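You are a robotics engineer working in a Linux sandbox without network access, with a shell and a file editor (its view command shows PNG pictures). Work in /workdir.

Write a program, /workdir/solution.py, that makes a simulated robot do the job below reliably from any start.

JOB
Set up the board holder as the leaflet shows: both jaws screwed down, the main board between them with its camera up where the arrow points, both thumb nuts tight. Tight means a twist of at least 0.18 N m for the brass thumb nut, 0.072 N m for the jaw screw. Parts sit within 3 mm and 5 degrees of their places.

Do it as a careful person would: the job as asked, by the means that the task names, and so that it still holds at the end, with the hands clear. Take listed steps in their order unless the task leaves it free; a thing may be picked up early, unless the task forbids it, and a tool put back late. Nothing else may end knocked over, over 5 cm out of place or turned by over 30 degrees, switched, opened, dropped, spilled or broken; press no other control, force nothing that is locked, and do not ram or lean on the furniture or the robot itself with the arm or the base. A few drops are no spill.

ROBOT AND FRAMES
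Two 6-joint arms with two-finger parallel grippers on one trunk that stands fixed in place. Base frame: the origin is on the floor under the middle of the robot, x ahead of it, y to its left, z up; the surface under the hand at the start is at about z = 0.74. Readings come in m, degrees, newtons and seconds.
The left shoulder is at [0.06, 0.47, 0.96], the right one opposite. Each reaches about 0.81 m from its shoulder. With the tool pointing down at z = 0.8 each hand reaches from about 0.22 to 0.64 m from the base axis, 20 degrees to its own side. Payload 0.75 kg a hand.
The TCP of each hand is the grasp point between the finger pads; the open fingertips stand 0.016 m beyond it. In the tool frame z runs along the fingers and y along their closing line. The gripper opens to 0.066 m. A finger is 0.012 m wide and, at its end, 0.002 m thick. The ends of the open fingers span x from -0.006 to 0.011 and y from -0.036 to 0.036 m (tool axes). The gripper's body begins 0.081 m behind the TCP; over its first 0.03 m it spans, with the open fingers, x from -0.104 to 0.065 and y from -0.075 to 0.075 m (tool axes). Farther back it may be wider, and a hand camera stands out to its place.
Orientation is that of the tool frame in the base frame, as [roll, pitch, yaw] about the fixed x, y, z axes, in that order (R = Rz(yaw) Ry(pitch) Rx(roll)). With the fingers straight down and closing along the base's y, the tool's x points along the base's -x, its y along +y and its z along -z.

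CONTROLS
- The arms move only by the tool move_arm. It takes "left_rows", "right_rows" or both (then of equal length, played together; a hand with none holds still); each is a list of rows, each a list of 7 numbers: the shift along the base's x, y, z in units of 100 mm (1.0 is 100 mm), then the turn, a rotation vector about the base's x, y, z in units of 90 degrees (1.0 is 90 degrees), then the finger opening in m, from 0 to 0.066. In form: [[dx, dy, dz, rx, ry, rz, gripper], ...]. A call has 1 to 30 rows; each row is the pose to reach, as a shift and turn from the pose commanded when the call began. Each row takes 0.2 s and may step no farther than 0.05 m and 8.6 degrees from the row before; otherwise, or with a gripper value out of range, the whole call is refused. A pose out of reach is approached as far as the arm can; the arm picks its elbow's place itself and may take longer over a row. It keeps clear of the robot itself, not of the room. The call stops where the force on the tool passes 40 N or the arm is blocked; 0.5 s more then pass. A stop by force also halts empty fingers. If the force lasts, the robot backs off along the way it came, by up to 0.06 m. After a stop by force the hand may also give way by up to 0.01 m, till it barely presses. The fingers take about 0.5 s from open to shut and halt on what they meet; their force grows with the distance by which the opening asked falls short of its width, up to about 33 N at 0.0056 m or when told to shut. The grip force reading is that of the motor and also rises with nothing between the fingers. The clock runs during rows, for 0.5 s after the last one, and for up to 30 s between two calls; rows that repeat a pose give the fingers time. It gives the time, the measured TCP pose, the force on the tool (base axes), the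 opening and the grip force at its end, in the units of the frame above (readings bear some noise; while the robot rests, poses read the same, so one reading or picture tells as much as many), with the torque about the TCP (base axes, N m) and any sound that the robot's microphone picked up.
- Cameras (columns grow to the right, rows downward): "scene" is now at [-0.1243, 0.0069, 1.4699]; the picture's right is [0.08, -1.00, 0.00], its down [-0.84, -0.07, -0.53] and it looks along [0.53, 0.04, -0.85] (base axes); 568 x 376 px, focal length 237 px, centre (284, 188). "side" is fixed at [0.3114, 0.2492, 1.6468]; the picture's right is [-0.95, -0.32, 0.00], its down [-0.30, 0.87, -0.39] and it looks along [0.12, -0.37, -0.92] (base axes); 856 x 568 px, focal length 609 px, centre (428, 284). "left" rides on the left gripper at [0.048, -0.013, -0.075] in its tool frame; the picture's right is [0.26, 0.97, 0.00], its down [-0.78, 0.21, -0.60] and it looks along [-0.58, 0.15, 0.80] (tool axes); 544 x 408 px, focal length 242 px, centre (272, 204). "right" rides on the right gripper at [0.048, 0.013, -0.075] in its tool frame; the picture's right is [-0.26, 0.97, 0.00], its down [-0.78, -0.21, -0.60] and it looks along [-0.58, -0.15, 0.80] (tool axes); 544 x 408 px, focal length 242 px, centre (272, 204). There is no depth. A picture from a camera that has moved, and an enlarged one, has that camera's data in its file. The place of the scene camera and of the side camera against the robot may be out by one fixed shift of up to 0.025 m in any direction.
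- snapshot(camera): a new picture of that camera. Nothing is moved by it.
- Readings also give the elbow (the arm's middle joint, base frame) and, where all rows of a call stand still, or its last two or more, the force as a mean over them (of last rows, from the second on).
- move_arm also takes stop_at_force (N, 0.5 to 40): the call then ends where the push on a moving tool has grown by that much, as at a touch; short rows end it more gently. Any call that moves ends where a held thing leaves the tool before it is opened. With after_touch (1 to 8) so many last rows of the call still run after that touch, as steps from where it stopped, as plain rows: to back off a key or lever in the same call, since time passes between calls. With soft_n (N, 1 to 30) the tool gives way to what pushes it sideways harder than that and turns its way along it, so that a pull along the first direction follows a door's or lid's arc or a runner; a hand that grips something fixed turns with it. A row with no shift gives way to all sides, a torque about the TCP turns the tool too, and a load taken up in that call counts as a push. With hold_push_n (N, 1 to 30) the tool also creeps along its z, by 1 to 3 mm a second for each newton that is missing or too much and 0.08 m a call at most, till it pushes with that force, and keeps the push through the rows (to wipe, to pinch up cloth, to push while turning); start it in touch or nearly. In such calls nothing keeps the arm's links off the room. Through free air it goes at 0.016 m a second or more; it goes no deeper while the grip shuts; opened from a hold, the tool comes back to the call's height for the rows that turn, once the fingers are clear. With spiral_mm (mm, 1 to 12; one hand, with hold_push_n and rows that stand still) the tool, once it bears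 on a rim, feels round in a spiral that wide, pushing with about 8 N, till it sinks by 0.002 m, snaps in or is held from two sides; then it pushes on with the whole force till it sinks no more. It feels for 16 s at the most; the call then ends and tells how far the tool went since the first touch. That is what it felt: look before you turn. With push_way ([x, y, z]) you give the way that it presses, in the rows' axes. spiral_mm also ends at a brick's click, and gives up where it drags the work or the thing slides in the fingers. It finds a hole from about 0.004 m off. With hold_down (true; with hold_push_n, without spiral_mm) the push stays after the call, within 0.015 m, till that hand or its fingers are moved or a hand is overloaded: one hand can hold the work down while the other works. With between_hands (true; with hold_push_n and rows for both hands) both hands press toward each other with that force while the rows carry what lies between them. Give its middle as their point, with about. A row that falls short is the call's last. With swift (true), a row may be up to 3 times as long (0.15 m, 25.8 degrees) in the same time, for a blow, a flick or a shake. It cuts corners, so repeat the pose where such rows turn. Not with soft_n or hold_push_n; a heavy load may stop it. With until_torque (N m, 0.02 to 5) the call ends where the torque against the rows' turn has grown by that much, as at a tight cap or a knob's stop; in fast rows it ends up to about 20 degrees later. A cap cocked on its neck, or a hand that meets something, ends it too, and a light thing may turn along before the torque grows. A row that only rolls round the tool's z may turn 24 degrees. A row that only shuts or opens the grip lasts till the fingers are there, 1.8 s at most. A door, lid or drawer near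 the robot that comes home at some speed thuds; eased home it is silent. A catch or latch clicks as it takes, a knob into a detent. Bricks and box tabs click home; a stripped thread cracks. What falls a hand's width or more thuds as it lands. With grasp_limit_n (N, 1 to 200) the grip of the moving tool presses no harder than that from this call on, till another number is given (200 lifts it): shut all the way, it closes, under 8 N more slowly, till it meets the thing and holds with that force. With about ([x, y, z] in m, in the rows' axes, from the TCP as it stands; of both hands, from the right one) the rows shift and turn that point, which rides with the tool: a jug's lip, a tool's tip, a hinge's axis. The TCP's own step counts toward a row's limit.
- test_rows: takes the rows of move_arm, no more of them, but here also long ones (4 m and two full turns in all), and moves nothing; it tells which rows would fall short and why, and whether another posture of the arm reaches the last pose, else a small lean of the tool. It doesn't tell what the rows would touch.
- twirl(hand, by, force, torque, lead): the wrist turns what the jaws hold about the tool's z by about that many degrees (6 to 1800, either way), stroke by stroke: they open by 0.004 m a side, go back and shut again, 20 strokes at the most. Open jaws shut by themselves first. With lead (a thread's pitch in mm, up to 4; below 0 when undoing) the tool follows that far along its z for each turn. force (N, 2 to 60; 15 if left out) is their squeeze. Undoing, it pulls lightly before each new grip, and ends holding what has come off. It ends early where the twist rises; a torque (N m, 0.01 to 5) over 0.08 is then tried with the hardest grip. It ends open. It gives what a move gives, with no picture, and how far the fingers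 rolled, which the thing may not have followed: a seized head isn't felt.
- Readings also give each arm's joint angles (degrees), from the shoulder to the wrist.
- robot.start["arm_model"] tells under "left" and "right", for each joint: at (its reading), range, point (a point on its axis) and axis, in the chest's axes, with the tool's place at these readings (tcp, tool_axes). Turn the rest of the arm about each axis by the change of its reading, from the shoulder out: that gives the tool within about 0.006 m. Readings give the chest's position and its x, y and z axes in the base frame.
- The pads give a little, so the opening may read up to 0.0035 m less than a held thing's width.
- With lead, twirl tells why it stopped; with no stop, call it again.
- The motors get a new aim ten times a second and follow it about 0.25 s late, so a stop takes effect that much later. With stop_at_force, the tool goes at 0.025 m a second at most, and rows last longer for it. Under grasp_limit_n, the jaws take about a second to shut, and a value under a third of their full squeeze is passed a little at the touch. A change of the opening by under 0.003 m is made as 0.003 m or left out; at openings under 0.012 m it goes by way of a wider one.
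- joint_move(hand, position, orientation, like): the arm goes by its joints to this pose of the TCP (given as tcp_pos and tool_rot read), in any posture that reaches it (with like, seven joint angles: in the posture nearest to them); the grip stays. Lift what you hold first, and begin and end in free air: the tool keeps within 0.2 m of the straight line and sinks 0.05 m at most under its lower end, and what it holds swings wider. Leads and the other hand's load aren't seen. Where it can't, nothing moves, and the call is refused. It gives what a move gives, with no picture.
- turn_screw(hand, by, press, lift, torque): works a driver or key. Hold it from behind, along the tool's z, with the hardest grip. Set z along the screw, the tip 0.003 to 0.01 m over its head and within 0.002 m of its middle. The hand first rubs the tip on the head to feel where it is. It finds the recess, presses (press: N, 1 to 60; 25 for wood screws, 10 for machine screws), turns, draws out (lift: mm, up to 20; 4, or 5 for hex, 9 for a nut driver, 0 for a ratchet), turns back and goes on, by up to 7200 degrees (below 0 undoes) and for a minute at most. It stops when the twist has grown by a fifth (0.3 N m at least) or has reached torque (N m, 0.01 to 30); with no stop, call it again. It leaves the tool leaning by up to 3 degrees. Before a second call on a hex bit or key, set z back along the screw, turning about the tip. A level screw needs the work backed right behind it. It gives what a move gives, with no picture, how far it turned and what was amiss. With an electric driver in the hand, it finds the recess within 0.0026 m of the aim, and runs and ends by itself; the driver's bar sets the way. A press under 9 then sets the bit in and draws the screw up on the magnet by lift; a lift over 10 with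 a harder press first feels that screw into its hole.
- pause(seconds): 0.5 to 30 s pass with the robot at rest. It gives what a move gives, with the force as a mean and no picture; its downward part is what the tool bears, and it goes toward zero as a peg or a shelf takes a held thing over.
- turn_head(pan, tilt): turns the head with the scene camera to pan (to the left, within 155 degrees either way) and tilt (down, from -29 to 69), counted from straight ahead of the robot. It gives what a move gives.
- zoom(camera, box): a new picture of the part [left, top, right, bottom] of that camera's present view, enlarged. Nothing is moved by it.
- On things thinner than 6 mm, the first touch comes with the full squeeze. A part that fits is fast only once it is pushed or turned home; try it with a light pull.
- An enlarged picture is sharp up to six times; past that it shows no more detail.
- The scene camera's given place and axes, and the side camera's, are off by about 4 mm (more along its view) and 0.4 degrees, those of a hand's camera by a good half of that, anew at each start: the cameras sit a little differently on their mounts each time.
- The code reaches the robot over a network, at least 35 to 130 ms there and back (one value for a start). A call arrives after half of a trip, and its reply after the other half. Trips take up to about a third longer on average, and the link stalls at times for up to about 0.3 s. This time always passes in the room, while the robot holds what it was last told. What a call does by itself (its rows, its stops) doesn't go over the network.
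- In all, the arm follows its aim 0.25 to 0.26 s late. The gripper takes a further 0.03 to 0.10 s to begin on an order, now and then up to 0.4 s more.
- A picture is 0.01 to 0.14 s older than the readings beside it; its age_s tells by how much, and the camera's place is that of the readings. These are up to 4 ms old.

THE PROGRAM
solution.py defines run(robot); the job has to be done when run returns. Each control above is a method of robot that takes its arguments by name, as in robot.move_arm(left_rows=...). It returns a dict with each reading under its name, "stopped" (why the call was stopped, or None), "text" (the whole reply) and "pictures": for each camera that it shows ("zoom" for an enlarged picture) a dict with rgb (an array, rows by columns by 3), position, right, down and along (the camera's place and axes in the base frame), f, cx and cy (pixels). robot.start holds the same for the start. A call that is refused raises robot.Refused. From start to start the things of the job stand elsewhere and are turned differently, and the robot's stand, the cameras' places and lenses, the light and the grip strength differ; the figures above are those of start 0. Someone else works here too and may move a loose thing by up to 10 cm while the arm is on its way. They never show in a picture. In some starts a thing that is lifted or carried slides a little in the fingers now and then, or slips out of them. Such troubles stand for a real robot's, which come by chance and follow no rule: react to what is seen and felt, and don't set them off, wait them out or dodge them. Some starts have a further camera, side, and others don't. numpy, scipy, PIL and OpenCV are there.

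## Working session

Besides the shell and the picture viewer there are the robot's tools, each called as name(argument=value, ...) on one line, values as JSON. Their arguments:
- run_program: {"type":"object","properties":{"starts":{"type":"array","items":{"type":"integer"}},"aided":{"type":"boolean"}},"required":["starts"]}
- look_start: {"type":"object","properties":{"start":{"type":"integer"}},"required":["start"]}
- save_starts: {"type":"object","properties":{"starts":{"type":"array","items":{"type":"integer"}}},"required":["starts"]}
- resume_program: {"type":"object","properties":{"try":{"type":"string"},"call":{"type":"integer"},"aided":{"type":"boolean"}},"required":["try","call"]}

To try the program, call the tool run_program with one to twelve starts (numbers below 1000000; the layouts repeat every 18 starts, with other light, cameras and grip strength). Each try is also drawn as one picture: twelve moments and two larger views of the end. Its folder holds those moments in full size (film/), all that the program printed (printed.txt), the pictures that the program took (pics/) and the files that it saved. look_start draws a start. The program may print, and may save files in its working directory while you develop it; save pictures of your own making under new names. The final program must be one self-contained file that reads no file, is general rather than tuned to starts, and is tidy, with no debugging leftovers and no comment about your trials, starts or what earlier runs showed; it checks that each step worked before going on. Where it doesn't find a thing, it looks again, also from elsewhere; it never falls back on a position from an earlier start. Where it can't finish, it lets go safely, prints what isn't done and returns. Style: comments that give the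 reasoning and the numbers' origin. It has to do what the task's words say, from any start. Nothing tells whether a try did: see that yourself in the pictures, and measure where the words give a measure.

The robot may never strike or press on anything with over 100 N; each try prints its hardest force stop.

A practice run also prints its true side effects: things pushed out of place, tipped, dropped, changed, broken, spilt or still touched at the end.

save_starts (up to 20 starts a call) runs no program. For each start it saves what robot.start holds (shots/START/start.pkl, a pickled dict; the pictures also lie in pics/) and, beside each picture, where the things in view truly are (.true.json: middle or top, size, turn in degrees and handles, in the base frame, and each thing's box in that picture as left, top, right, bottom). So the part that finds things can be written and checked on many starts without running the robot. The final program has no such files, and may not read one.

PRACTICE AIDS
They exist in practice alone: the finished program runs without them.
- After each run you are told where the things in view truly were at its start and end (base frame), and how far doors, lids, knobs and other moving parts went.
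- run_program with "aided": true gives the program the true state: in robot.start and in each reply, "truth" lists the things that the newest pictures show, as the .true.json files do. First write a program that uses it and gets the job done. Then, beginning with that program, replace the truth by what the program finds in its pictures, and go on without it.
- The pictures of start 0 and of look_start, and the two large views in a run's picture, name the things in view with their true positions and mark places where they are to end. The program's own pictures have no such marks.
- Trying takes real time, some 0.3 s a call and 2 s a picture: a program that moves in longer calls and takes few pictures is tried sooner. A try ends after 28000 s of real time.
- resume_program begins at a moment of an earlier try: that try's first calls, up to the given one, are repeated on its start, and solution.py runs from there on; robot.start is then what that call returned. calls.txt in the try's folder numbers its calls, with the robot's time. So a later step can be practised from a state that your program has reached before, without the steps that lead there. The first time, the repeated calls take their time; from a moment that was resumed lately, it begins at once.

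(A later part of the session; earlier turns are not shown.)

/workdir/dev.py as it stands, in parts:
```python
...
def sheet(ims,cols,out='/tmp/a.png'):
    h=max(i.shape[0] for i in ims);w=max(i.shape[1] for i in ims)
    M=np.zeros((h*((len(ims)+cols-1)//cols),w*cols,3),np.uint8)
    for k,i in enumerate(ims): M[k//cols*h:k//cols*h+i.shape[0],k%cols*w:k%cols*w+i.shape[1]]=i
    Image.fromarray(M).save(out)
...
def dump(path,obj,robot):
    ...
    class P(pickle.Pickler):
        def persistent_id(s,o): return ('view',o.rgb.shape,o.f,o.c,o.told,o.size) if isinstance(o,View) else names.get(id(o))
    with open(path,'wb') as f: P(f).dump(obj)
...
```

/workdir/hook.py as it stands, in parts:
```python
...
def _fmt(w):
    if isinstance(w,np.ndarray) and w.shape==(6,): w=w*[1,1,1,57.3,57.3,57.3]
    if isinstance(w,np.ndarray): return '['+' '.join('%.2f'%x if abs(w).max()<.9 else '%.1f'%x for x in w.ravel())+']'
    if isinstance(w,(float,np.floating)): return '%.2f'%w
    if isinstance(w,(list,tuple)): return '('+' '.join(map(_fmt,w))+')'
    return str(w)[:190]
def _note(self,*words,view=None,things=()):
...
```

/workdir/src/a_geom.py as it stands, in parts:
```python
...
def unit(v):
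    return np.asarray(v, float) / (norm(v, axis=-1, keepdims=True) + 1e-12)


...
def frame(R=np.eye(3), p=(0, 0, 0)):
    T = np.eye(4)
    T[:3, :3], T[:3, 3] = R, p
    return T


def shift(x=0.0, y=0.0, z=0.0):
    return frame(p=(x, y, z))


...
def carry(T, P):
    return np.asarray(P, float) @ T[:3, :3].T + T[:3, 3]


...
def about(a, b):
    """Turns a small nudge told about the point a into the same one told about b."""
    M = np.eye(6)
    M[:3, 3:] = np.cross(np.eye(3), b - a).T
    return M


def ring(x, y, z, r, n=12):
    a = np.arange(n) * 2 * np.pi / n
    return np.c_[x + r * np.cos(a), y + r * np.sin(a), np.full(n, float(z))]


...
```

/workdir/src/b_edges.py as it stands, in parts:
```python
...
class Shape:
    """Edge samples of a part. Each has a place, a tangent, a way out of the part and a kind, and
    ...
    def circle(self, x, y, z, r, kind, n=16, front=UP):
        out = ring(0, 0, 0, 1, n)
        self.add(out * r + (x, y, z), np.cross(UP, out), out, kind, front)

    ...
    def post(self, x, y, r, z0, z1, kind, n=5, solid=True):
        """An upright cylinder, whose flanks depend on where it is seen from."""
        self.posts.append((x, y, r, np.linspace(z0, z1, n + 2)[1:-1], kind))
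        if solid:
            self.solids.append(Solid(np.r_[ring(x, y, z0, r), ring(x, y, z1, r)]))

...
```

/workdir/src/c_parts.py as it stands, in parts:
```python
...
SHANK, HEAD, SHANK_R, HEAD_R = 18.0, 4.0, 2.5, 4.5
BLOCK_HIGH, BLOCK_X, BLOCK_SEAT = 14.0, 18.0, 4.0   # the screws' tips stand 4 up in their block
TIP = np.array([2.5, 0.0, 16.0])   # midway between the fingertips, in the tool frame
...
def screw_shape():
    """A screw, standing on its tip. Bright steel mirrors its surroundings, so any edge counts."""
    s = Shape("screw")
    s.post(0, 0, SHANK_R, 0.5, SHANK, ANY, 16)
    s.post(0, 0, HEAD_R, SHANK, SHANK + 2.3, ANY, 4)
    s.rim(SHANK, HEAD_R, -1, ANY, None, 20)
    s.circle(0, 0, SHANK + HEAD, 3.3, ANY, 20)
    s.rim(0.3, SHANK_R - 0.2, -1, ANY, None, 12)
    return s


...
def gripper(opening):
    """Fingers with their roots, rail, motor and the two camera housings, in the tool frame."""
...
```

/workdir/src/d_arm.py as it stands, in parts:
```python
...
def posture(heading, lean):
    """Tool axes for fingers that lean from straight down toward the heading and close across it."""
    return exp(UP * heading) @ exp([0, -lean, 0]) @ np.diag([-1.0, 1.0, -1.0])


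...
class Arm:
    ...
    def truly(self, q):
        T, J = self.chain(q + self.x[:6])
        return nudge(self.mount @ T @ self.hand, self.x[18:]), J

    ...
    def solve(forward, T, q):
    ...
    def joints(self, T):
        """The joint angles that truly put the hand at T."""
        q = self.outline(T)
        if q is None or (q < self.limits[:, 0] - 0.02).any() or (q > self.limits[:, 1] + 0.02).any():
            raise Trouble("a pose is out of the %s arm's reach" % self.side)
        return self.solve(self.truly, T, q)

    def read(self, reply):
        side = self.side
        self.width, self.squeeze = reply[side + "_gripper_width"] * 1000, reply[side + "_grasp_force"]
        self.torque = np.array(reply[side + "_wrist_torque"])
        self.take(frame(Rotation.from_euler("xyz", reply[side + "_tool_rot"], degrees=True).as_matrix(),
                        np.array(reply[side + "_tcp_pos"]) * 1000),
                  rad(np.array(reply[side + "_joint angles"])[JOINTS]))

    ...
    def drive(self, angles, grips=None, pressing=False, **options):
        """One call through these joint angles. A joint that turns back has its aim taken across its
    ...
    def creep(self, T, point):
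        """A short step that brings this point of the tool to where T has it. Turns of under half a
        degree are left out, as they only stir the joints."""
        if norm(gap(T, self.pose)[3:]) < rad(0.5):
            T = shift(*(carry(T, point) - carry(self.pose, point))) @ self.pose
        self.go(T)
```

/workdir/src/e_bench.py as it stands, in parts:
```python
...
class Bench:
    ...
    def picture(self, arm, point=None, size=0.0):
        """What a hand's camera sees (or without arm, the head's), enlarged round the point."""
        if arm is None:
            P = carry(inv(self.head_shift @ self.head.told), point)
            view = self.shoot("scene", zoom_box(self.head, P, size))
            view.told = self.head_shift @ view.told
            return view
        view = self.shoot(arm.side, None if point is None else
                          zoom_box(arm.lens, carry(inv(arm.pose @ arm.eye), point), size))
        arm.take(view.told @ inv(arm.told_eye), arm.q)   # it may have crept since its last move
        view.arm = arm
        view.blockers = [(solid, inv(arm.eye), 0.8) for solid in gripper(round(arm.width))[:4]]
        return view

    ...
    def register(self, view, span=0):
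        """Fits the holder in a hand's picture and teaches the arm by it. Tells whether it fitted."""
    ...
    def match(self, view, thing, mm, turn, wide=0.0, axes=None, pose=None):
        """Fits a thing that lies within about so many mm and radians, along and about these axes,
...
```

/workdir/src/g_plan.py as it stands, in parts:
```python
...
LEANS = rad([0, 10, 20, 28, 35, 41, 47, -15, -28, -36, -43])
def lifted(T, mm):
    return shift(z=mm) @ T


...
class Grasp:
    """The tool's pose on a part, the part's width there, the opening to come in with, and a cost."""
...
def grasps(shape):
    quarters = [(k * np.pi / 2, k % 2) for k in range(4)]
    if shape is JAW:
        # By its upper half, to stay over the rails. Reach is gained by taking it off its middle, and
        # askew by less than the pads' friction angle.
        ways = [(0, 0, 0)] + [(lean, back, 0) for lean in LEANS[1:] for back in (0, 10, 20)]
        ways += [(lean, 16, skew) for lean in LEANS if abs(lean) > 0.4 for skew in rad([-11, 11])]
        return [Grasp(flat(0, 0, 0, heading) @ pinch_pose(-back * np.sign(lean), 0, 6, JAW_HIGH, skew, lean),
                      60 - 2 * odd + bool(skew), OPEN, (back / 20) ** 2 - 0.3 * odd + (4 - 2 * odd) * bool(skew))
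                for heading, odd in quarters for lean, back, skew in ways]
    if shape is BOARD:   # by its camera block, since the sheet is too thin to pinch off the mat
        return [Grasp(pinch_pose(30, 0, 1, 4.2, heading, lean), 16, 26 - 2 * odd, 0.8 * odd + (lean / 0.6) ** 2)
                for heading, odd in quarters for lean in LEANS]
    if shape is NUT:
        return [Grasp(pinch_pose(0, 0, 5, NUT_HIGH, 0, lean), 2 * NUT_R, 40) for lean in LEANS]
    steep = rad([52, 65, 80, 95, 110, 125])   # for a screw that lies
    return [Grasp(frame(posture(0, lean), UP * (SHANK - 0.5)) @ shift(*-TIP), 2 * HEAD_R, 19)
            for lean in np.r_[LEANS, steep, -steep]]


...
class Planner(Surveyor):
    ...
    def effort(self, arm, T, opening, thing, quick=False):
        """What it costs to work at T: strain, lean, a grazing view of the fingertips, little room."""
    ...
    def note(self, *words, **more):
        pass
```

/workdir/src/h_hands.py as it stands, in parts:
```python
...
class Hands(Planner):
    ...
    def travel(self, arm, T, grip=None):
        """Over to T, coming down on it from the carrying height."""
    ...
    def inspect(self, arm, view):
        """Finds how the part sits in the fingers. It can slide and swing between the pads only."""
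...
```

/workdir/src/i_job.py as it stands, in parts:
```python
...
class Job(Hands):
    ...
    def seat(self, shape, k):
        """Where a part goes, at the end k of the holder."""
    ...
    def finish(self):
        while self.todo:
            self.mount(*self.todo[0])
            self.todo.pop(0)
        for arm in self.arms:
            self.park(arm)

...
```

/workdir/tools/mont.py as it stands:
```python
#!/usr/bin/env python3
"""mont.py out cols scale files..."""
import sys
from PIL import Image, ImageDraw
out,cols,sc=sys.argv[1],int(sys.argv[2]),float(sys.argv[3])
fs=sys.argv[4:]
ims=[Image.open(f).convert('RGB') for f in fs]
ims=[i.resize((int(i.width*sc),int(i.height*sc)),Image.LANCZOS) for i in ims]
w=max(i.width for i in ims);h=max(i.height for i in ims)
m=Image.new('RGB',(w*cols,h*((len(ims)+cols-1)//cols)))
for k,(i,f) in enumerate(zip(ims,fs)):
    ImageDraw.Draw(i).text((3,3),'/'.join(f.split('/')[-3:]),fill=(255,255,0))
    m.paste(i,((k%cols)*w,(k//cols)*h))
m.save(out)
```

```bash
cd /workdir; cat > /tmp/sp.py <<'E'
exec(open('/workdir/dev.py').read())
D=pickle.load(open('/tmp/screwpics.pkl','rb'));ims=[]
rings=eval(sys.argv[1])
for d in D:
    def pix(P): Q=carry(d['pose'],P);return d['c']+d['f']*Q[:,:2]/Q[:,2:]
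    m=pix(np.array([[0,0,17.]]))[0].astype(int);h=100;sc=4
    im=cv2.resize(np.pad(d['rgb'],((h,h),(h,h),(0,0)))[m[1]:m[1]+2*h,m[0]:m[0]+2*h],None,fx=sc,fy=sc,interpolation=cv2.INTER_CUBIC)
    for k,(z,r) in enumerate(rings):
        for u in pix(ring(0,0,z,r,40)): cv2.circle(im,tuple((((u-m+h)*sc-.5)*16).astype(int)),20,[(255,0,0),(0,255,0),(0,0,255),(255,255,0),(255,0,255),(0,255,255)][k],-1,cv2.LINE_AA,4)
    e=inv(d['pose'])[:3,3];print(d['share'],d['f']/norm(e),deg(np.arcsin(unit(e-UP*20)[2])))
    ims.append(im)
sheet(ims,2)
E
rm -f /tmp/a.png; python /tmp/sp.py "[(22,3.6),(22,2.9),(20.3,4.5),(18,4.5),(10,2.5),(10,2.9)]"
```

```text
0.9640287769784173 11.571705128018232 56.65059062268291
0.9027777777777778 10.808949613635779 40.32141456024644
```

View /tmp/a.png

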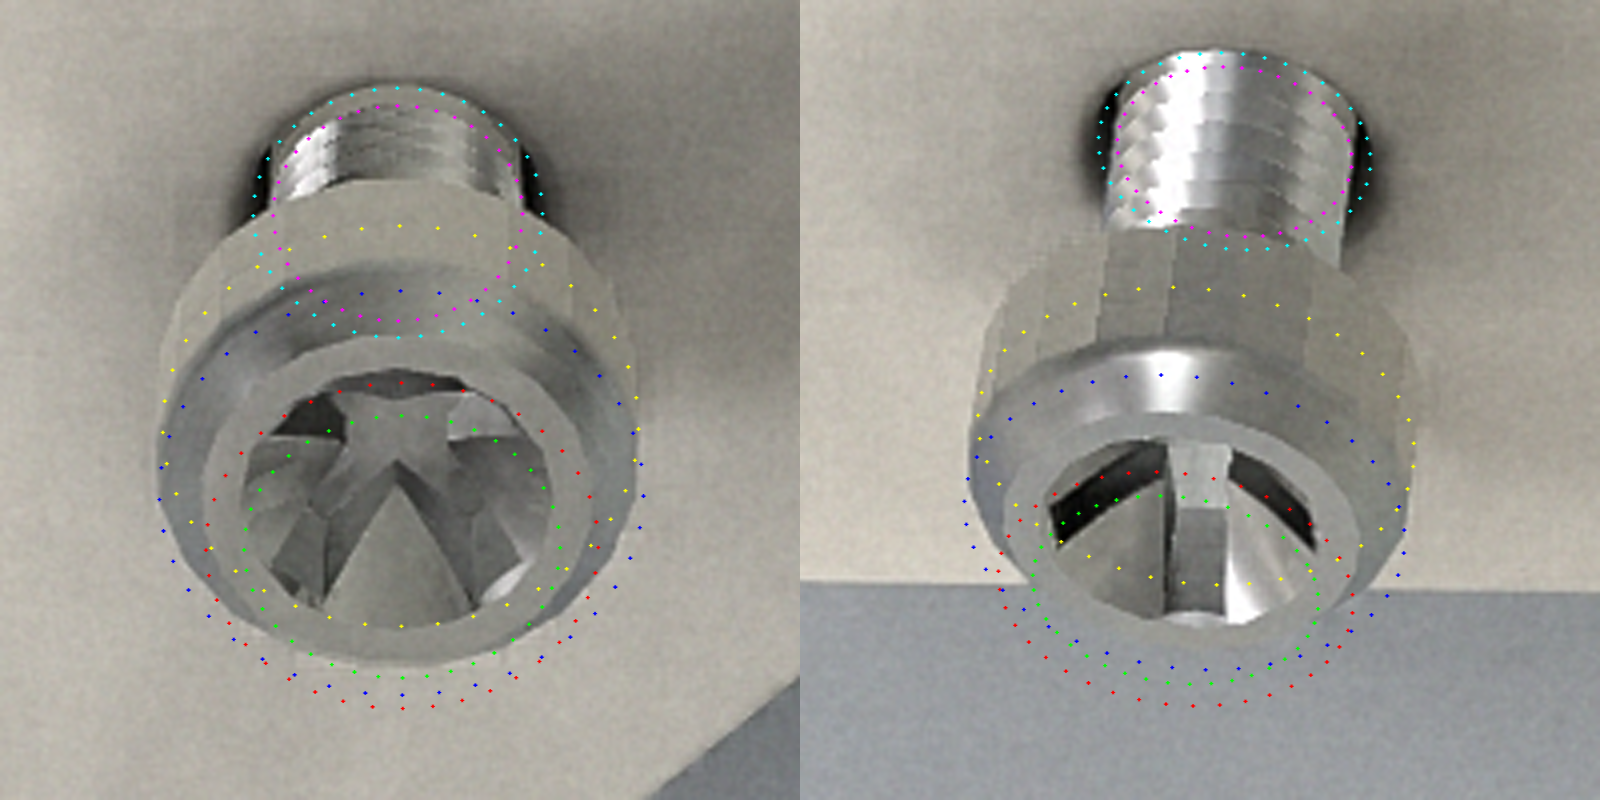

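```bash
cd /workdir; rm -f /tmp/a.png; python /tmp/sp.py "[(20.15,3.7),(20.15,2.92),(19.1,4.55),(16.15,4.55),(10,2.5),(10,3.0)]"
```

```text
0.9640287769784173 11.571705128018232 56.65059062268291
0.9027777777777778 10.808949613635779 40.32141456024644
```

View /tmp/a.png

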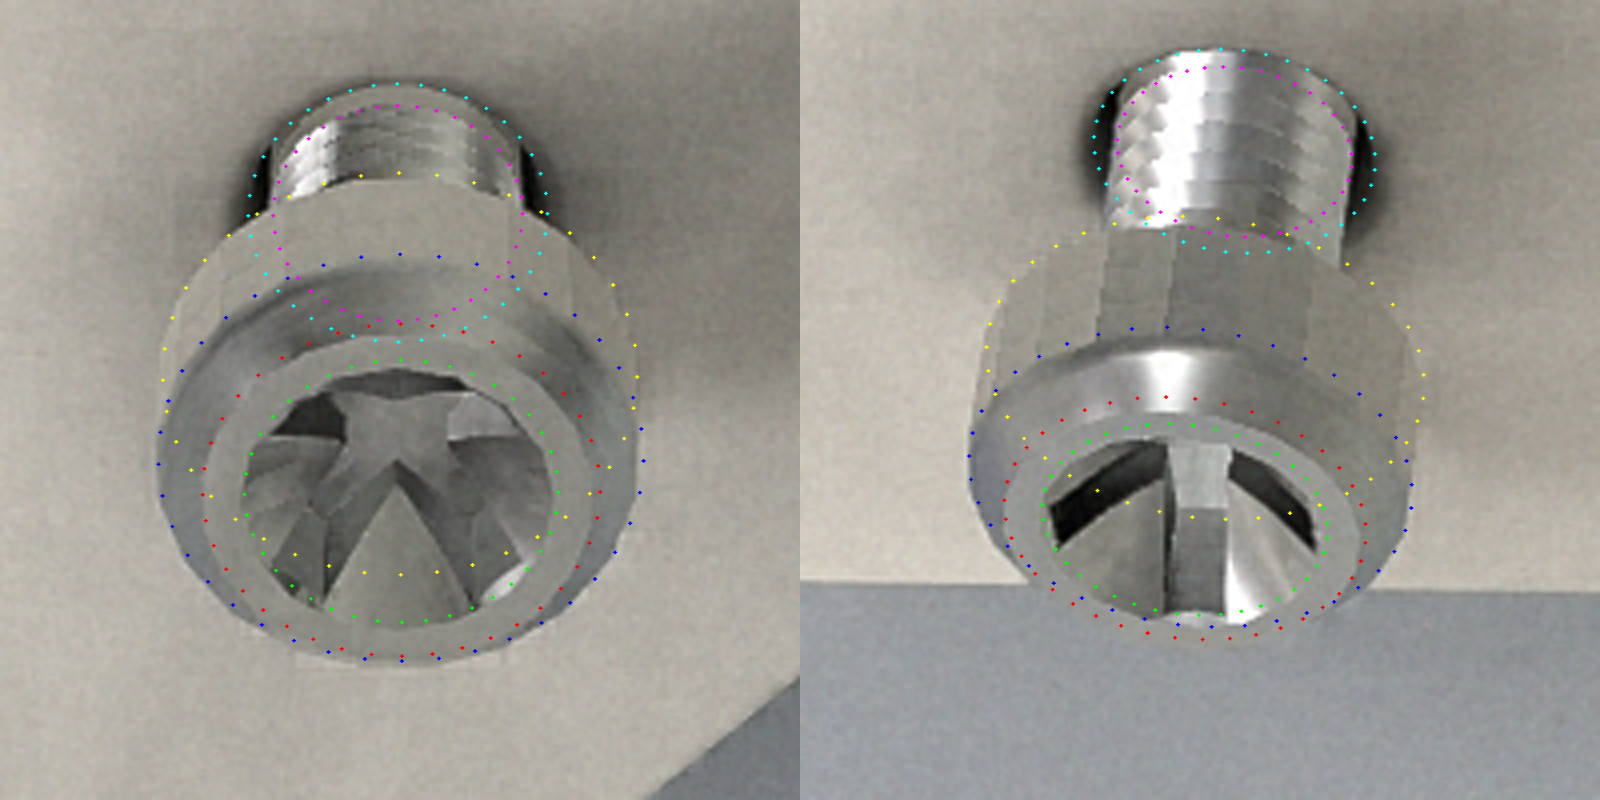

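```bash
cd /workdir; python - <<'E'
s=open('/workdir/src/c_parts.py').read()
s=s.replace("BLOCK_HIGH, BLOCK_X, BLOCK_SEAT = 14.0, 18.0, 4.0   # the screws' tips stand 4 up in their block","BLOCK_HIGH, BLOCK_X, BLOCK_SEAT = 16.0, 18.0, 4.4   # the screws' tips stand that high in their block")
s=s.replace('''    s.post(0, 0, HEAD_R, SHANK, SHANK + 2.3, ANY, 4)
    s.rim(SHANK, HEAD_R, -1, ANY, None, 20)
    s.circle(0, 0, SHANK + HEAD, 3.3, ANY, 20)
''','''    s.post(0, 0, HEAD_R, SHANK, SHANK + HEAD - 1, ANY, 3)
    s.rim(SHANK, HEAD_R, -1, ANY, None, 20)
    s.circle(0, 0, SHANK + HEAD - 1, HEAD_R, ANY, 20)   # the foot of the chamfer
    s.circle(0, 0, SHANK + HEAD, 3.65, ANY, 20)         # the flat top, round the recess
    s.circle(0, 0, SHANK + HEAD, 2.87, ANY, 20)
''')
s=s.replace('''    s = Shape("screw")
''','''    s = Shape("screw", rough=0.15)
''')
open('/workdir/src/c_parts.py','w').write(s)
s=open('/workdir/src/e_bench.py').read()
s=s.replace('''        view.blockers = [(solid, inv(arm.eye), 0.8) for solid in gripper(round(arm.width))[:4]]
''','''        # The fingers' roots are modelled too large, to be safe from knocks.
        view.blockers = [(solid, inv(arm.eye), margin)
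                         for solid, margin in zip(gripper(round(arm.width)), (0.5, -3, 0.5, -3))]
''')
open('/workdir/src/e_bench.py','w').write(s)
s=open('/workdir/src/g_plan.py').read()
s=s.replace('''    return [Grasp(frame(posture(0, lean), UP * (SHANK - 0.5)) @ shift(*-TIP), 2 * HEAD_R, 19)
            for lean in np.r_[LEANS, steep, -steep]]''','''    return [Grasp(frame(posture(0, lean), UP * (SHANK + 1.5)) @ shift(*UP * depth - TIP), 2 * HEAD_R, 19)
            for leans, depth in ((LEANS, 4), (steep, 2.5), (-steep, 2.5)) for lean in leans]''')
open('/workdir/src/g_plan.py','w').write(s)
E
cat > probe.py <<'E'
def probe(job,*args):
    Job.put0=Job.put
    def put(self,arm,seat):
        thing=arm.held
        pose = min(seat.poses, key=lambda pose: self.effort(arm, pose @ inv(arm.hold), arm.opening, thing))
        bottom=carry(pose,seat.point);mouth=bottom+UP*seat.entry
        at=lambda z: shift(*(mouth - bottom + UP * z)) @ pose @ inv(arm.hold)
        self.travel(arm,at(25));self.register(self.picture(arm));self.inspect(arm,self.picture(arm,mouth+UP*20,50))
        mouth+=UP*10
        off=lambda: carry(thing.pose,seat.point)-mouth
        for name,H,pre,rows in (('vert8',8,0,(1,.6,.25,0)),('pre8',8,.5,(1,1,.6,.25,0)),('vert4',4,0,(1,.5,0)),('pre12',12,.5,(1,1,.75,.5,.3,.15,0))):
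            bias=np.zeros(3);E=[]
            for k in range(11):
                qs=[arm.joints(shift(*bias)@at(H*r)) for r in rows]
                if pre:
                    d=qs[-1]-qs[0];o=qs[0]-np.where(np.abs(d)>rad(pre),0,rad(pre)*np.where(d*(np.abs(d)>rad(.05))<0,-1,1))
                    qs=[o,o]+qs
                else: qs=qs[:1]+qs
                arm.drive(qs,pressing=True);e=off();E.append(e);bias-=(0.9 if k==0 else .5)*e
            E=np.array(E);self.note(name,arm.side,HL(arm.pose),'first',E[0],E[1],'rms',np.sqrt((E[2:]**2).mean(0)),norm(E[2:,:2],axis=1))
        raise RuntimeError('stop')
    Job.put=put
    job.finish()
E
echo /workdir/runs/037_start25/ck427_mount.pkl > resume.txt
```

```text
(no output)
```

resume_program(try="037_start25", call=427)

```text
start 25: the program ran to its end; ended at 716 s after 0 calls; force stops 0; side effects: none; picture: runs/040_start25/film.png
truly, at the start (base frame, m): blue holder jaw middle [0.66, 0.125, 0.748], turned -74.0 degrees; blue holder jaw middle [0.531, -0.299, 0.748], turned 13.0 degrees; green main board middle [0.373, -0.074, 0.753], turned -78.0 degrees; jaw screw middle [0.47, 0.155, 0.755], turned -90.0 degrees; jaw screw middle [0.47, 0.119, 0.755], turned -90.0 degrees; brass thumb nut middle [0.404, -0.184, 0.746], turned 166.0 degrees; brass thumb nut middle [0.555, -0.376, 0.746], turned -113.0 degrees; stubby screwdriver middle [0.437, 0.225, 0.756], turned -121.0 degrees
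truly, at the end (base frame, m): blue holder jaw middle [0.535, -0.008, 0.762], turned 91.0 degrees; blue holder jaw middle [0.535, -0.146, 0.762], turned -90.0 degrees; green main board middle [0.373, -0.074, 0.753], turned -78.0 degrees; jaw screw middle [0.47, 0.155, 0.755], turned -90.0 degrees; jaw screw middle [0.496, -0.193, 0.743], turned -76.0 degrees; brass thumb nut middle [0.404, -0.184, 0.746], turned 166.0 degrees; brass thumb nut middle [0.555, -0.376, 0.746], turned -113.0 degrees; leaflet middle [0.839, -0.081, 0.873], turned -94.0 degrees; stubby screwdriver middle [0.437, 0.225, 0.756], turned -121.0 degrees
<string>", line 23, in probe
  File "/workdir/src/i_job.py", line 86, in finish
    self.mount(*self.todo[0])
    ~~~~~~~~~~^^^^^^^^^^^^^^^
  File "<string>", line 36, in g
  File "<string>", line 31, in _save
  File "<string>", line 42, in dump
  File "<string>", line 41, in persistent_id
AttributeError: 'NoneType' object has no attribute 'shape'
```

```bash
cd /workdir; R=$(ls -d runs/* | tail -1); grep '^c' $R/log.txt | cut -c1-190; rm -f /tmp/a.png; python tools/mont.py /tmp/a.png 3 1 $(ls $R/d*.jpg | tail -3)
```

```text
c427 == mount screw -1 t=0/323ls: cannot access 'runs/040_start25/d*.jpg': No such file or directory
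Traceback (most recent call last):
  File "/workdir/tools/mont.py", line 9, in <module>
    w=max(i.width for i in ims);h=max(i.height for i in ims)
ValueError: max() iterable argument is empty
```

View /tmp/a.png

```text
The path /tmp/a.png does not exist. Please provide a valid path.
```

```bash
cd /workdir; sed -i "s/('view',o.rgb.shape,/('view',0,/" dev.py
```

```text
(no output)
```

resume_program(try="037_start25", call=427)

```text
start 25: the program ran to its end; ended at 751 s after 26 calls; force stops 0; side effects: bh screw0 is still touched; picture: runs/041_start25/film.png
truly, at the start (base frame, m): blue holder jaw middle [0.66, 0.125, 0.748], turned -74.0 degrees; blue holder jaw middle [0.531, -0.299, 0.748], turned 13.0 degrees; green main board middle [0.373, -0.074, 0.753], turned -78.0 degrees; jaw screw middle [0.47, 0.155, 0.755], turned -90.0 degrees; jaw screw middle [0.47, 0.119, 0.755], turned -90.0 degrees; brass thumb nut middle [0.404, -0.184, 0.746], turned 166.0 degrees; brass thumb nut middle [0.555, -0.376, 0.746], turned -113.0 degrees; stubby screwdriver middle [0.437, 0.225, 0.756], turned -121.0 degrees
truly, at the end (base frame, m): blue holder jaw middle [0.535, -0.008, 0.762], turned 91.0 degrees; blue holder jaw middle [0.535, -0.146, 0.762], turned -90.0 degrees; green main board middle [0.373, -0.074, 0.753], turned -78.0 degrees; jaw screw middle [0.355, 0.034, 0.838], turned 79.0 degrees; jaw screw middle [0.496, -0.193, 0.743], turned -76.0 degrees; brass thumb nut middle [0.404, -0.184, 0.746], turned 166.0 degrees; brass thumb nut middle [0.555, -0.376, 0.746], turned -113.0 degrees; stubby screwdriver middle [0.437, 0.225, 0.756], turned -121.0 degrees; yellow screwdriver middle [0.418, -0.785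, 0.81], turned 137.0 degrees
The screw: a pose is out of the left arm's reach.
                                  for pose in halt.poses)))
                                                  ^^^^^^^^^^^^^^^^^^^^^^^^^
  File "<string>", line 14, in put
  File "/workdir/src/d_arm.py", line 110, in joints
    raise Trouble("a pose is out of the %s arm's reach" % self.side)
<run_path>.Trouble: a pose is out of the left arm's reach
```

```bash
cd /workdir; R=$(ls -d runs/* | tail -1); grep '^c' $R/log.txt | cut -c1-190; rm -f /tmp/a.png; python tools/mont.py /tmp/a.png 3 1 $(ls $R/d*.jpg | tail -3)
```

```text
c427 == mount screw -1 t=0/0
c436 survey nut(410,-186,746) nut(562,-379,746) ard(381,-76,750) ock(478,136,745) rew(478,154,750)
c436 plan 1.03 left 9.00 True
c436 == pick left screw (h75 l28) t=723/5
c438 spot 1.00 [-2.0 1.0 2.5 0.0 -0.2 -0.4] #1
c438 on base 0.90 [0.14 -0.04 0.04 0.41 -0.31 -0.00] #2
c440 spot 1.00 [-0.06 -0.07 0.00 -0.04 -0.11 -0.02] #3
c440 on base 0.86 [-0.03 0.01 -0.12 -0.38 0.12 -0.00] #4
c444 grip [-0.78 0.17 -0.53 0.01 -0.07 -0.10] 7.80 32.80
c446 held 0.83 73 [-1.7 -0.8 0.1 1.7 3.8 -1.7] #5
c450 reg l True [0.3 0.9 0.1 0.2 -0.3 0.5] (h-167 l-55)
c451 held 0.91 20 [0.0 -0.0 0.3 0.3 -1.1 -0.0] #6
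c453 !! mount a pose is out of the left arm's reach
```

View /tmp/a.png

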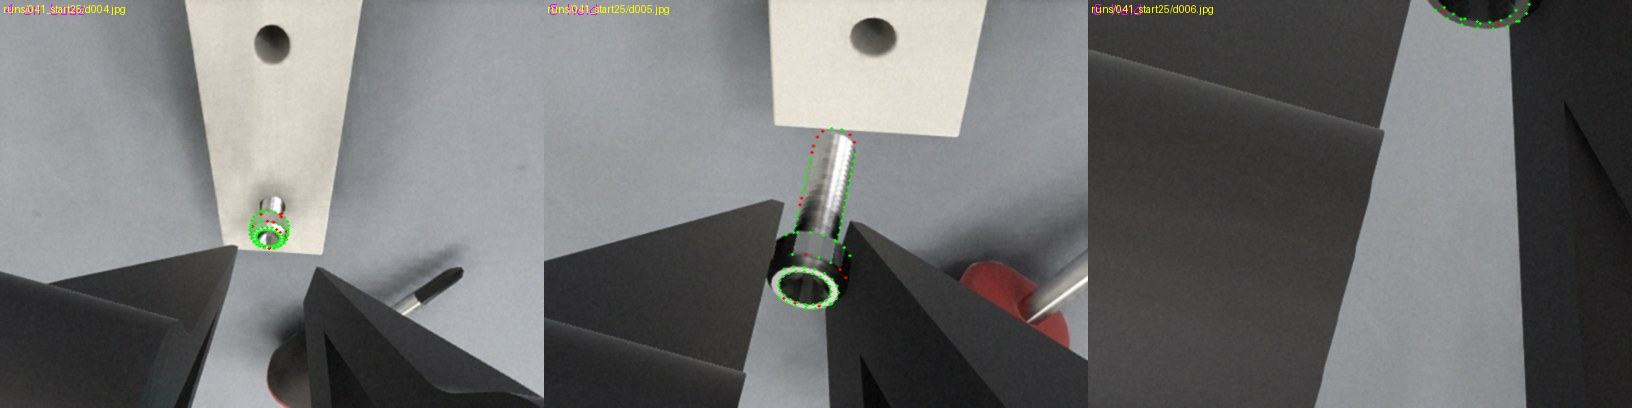

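```bash
cd /workdir; sed -i 's/self.effort(arm, pose @ inv(arm.hold), arm.opening, thing))/self.effort(arm, lifted(pose,5) @ inv(arm.hold), arm.opening, thing))/' probe.py
```

```text
(no output)
```

resume_program(try="037_start25", call=427)

```text
start 25: the program ran to its end; ended at 831 s after 68 calls; force stops 0; side effects: bh screw0 is still touched; bh screw0 does not stay where it was left; picture: runs/042_start25/film.png
truly, at the start (base frame, m): blue holder jaw middle [0.66, 0.125, 0.748], turned -74.0 degrees; blue holder jaw middle [0.531, -0.299, 0.748], turned 13.0 degrees; green main board middle [0.373, -0.074, 0.753], turned -78.0 degrees; jaw screw middle [0.47, 0.155, 0.755], turned -90.0 degrees; jaw screw middle [0.47, 0.119, 0.755], turned -90.0 degrees; brass thumb nut middle [0.404, -0.184, 0.746], turned 166.0 degrees; brass thumb nut middle [0.555, -0.376, 0.746], turned -113.0 degrees; stubby screwdriver middle [0.437, 0.225, 0.756], turned -121.0 degrees
truly, at the end (base frame, m): blue holder jaw middle [0.535, -0.008, 0.762], turned 91.0 degrees; blue holder jaw middle [0.535, -0.146, 0.762], turned -90.0 degrees; green main board middle [0.373, -0.074, 0.753], turned -78.0 degrees; jaw screw middle [0.535, 0.013, 0.785], turned 149.0 degrees; jaw screw middle [0.496, -0.193, 0.743], turned -76.0 degrees; brass thumb nut middle [0.404, -0.184, 0.746], turned 166.0 degrees; brass thumb nut middle [0.555, -0.376, 0.746], turned -113.0 degrees; stubby screwdriver middle [0.437, 0.225, 0.756], turned -121.0 degrees; leaflet middle [0.839, -0.081, 0.873], turned -94.0 degrees; yellow screwdriver middle [0.418, -0.785, 0.81], turned 137.0 degrees
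g>", line 37, in g
  File "/workdir/src/i_job.py", line 80, in mount
    thing = self.bring(shape, self.seat(shape, k))
  File "/workdir/src/i_job.py", line 57, in bring
    thing = self.leg(shape, seat)
  File "/workdir/src/i_job.py", line 35, in leg
    self.put(arm, to)
    ~~~~~~~~^^^^^^^^^
  File "<string>", line 21, in put
RuntimeError: stop
```

```bash
cd /workdir; R=$(ls -d runs/* | tail -1); grep '^c' $R/log.txt | tail -6| cut -c1-190
```

```text
c450 reg l True [0.14 -0.11 0.26 0.06 0.03 0.07] (h-45 l26)
c451 held 0.84 76 [-0.51 0.30 0.39 0.03 0.32 0.15] #6
c462 vert8 left (h-46 l26) first [-4.6 1.4 -8.3] [-0.60 -0.36 0.44] rms [1.3 1.4 1.9] [2.9 1.2 4.0 1.3 1.3 0.3 0.6 1.4 1.4]
c473 pre8 left (h-46 l26) first [-7.3 2.4 -10.1] [1.0 -2.3 -1.1] rms [0.7 0.9 2.0] [1.5 1.2 1.0 0.5 1.4 1.1 0.8 1.2 1.4]
c484 vert4 left (h-46 l26) first [-3.7 -0.1 -10.2] [-0.1 4.4 -3.9] rms [1.6 1.4 1.4] [2.7 3.2 2.4 1.5 2.4 1.2 0.7 2.5 1.7]
c495 pre12 left (h-46 l26) first [-4.8 0.2 -9.4] [-4.3 1.6 -4.5] rms [0.6 1.1 1.2] [0.6 1.0 1.1 1.0 0.4 1.8 0.3 1.2 2.4]
```

```bash
cd /workdir; cat > probe.py <<'E'
def probe(job,*args):
    rng=np.random.default_rng(1)
    def put(self,arm,seat):
        thing=arm.held
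        pose = min(seat.poses, key=lambda pose: self.effort(arm, lifted(pose,5) @ inv(arm.hold), arm.opening, thing))
        bottom=carry(pose,seat.point);mouth=bottom+UP*seat.entry
        at=lambda z: shift(*(mouth - bottom + UP * z)) @ pose @ inv(arm.hold)
        off=lambda: carry(thing.pose,seat.point)-mouth
        def look():
            view=self.picture(arm,mouth+UP*6,70);old=arm.hold
            self.inspect(arm,view)
            seen = self.match(view, seat.guide, 0.7, (*LEVEL, 0.02))
            if seen.good: mouth[:]=carry(seen.place,(HOLE_X-JAW_X,0,JAW_HIGH))
            return deg(log((arm.hold@inv(old))[:3,:3])[1])
        def down(mm): arm.go(lifted(arm.truly(arm.goal)[0],-mm),pressing=True)
        def slide(d,variant):
            if variant=='ik': arm.go(shift(*d)@arm.truly(arm.goal)[0],pressing=True);return
            T,J=arm.truly(arm.q);J=(about(T[:3,3],carry(thing.pose,seat.point))@J)[:2]
            js=[3,4] if variant=='wrist' else [0,4]
            dq=np.zeros(6);dq[js]=np.linalg.solve(J[:,js],d)
            arm.drive([arm.goal+dq*.5,arm.goal+dq],pressing=True)
        self.travel(arm,at(20));self.register(self.picture(arm));look()
        for trial in range(12):
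            variant=('wrist','ik','waist')[trial%3]
            arm.go(at(8));look();arm.creep(at(4),carry(arm.hold,seat.point))
            push=0;n=0
            while push<(2.5 if off()[2]<1.2 else 7) and off()[2]>-2:
                z=off()[2];down(1.3);push=push+1.3 if z-off()[2]<.4 else 0;n+=1
            if off()[2]<=-2: self.note('T direct',variant,n,off());continue
            o1=off();piv=look();floor=off()[2];tr=[off()]
            trail=lambda: off()[2]-(carry(arm.truly(arm.goal)[0]@arm.hold,seat.point)-mouth)[2]
            t0=trail()
            for k in range(16):
                slide(-np.clip(.8*off()[:2],-1.2,1.2),variant)
                if trail()<t0-1 : down(1.3)
                tr.append(off())
                if off()[2]<floor-1.5: break
            p2=look()
            self.note('T',variant,n,o1,'piv',piv,p2,'in' if off()[2]<floor-1.5 else 'OUT',k+1,' '.join('%.1f,%.1f,%.1f'%tuple(t) for t in tr))
        raise RuntimeError('stop')
    Job.put=put
    try: job.finish()
    except RuntimeError: pass
E
sed -i 's/return str(w)\[:190\]/return str(w)[:300]/' hook.py
```

```text
(no output)
```

resume_program(try="037_start25", call=427)

```text
start 25: the program ran to its end; ended at 813 s after 111 calls; force stops 0; side effects: bh screw0 is still touched; picture: runs/043_start25/film.png
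truly, at the start (base frame, m): blue holder jaw middle [0.66, 0.125, 0.748], turned -74.0 degrees; blue holder jaw middle [0.531, -0.299, 0.748], turned 13.0 degrees; green main board middle [0.373, -0.074, 0.753], turned -78.0 degrees; jaw screw middle [0.47, 0.155, 0.755], turned -90.0 degrees; jaw screw middle [0.47, 0.119, 0.755], turned -90.0 degrees; brass thumb nut middle [0.404, -0.184, 0.746], turned 166.0 degrees; brass thumb nut middle [0.555, -0.376, 0.746], turned -113.0 degrees; stubby screwdriver middle [0.437, 0.225, 0.756], turned -121.0 degrees
truly, at the end (base frame, m): blue holder jaw middle [0.535, -0.008, 0.762], turned 90.0 degrees; blue holder jaw middle [0.535, -0.146, 0.762], turned -90.0 degrees; green main board middle [0.373, -0.074, 0.753], turned -78.0 degrees; jaw screw middle [0.351, 0.025, 0.868], turned 72.0 degrees; jaw screw middle [0.496, -0.193, 0.743], turned -76.0 degrees; brass thumb nut middle [0.404, -0.184, 0.746], turned 166.0 degrees; brass thumb nut middle [0.555, -0.376, 0.746], turned -113.0 degrees; stubby screwdriver middle [0.437, 0.225, 0.756], turned -121.0 degrees; yellow screwdriver middle [0.418, -0.785, 0.81], turned 137.0 degrees
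The screw: a pose is out of the left arm's reach.
                         ^^^^^^^^^^^^^^^^^^^^^^^^^
  File "<string>", line 22, in put
  File "<string>", line 12, in look
  File "/workdir/src/e_bench.py", line 92, in match
    back, pose = inv(view.camera), thing.pose if pose is None else pose
                                   ^^^^^^^^^^
AttributeError: 'NoneType' object has no attribute 'pose'
```

```bash
cd /workdir; R=$(ls -d runs/* | tail -1); grep -E ' T |!!' $R/log.txt | cut -c1-330
```

```text
c461 T wrist 3 [0.46 -0.04 -0.74] piv 5.21 -0.08 OUT 2 -1.0,1.6,0.3 -0.4,1.6,0.1 -1.0,0.9,-1.7
c468 T direct ik 4 [-0.6 -1.9 -3.2]
c487 T waist 7 [1.7 -2.0 -0.9] piv 1.07 -1.18 in 7 -0.3,-1.1,1.0 0.7,-1.9,0.3 1.1,-2.3,0.2 0.7,-1.7,0.2 0.6,-1.5,0.2 -0.2,-0.5,0.2 -0.4,-0.4,0.2 -1.5,1.6,-1.8
c492 T direct wrist 2 [-1.1 1.5 -3.1]
c505 T ik 3 [1.0 -0.4 -1.2] piv 1.35 0.20 OUT 4 -0.1,-0.1,-0.7 0.3,0.2,-1.5 0.4,0.5,-1.9 0.5,0.5,-2.1 0.5,0.2,-2.2
c510 T direct waist 2 [-0.4 -0.8 -3.2]
c520 T wrist 3 [0.7 0.3 -1.9] piv 1.80 0.16 in 1 -1.0,0.4,-1.4 0.8,-0.6,-5.9
c531 T ik 4 [1.1 -1.8 0.4] piv 1.66 -5.67 in 1 0.1,-1.2,1.3 -3.0,2.8,-5.7
    return self.drive([self.joints(T) for T in poses], grips, pressing, **options)
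```

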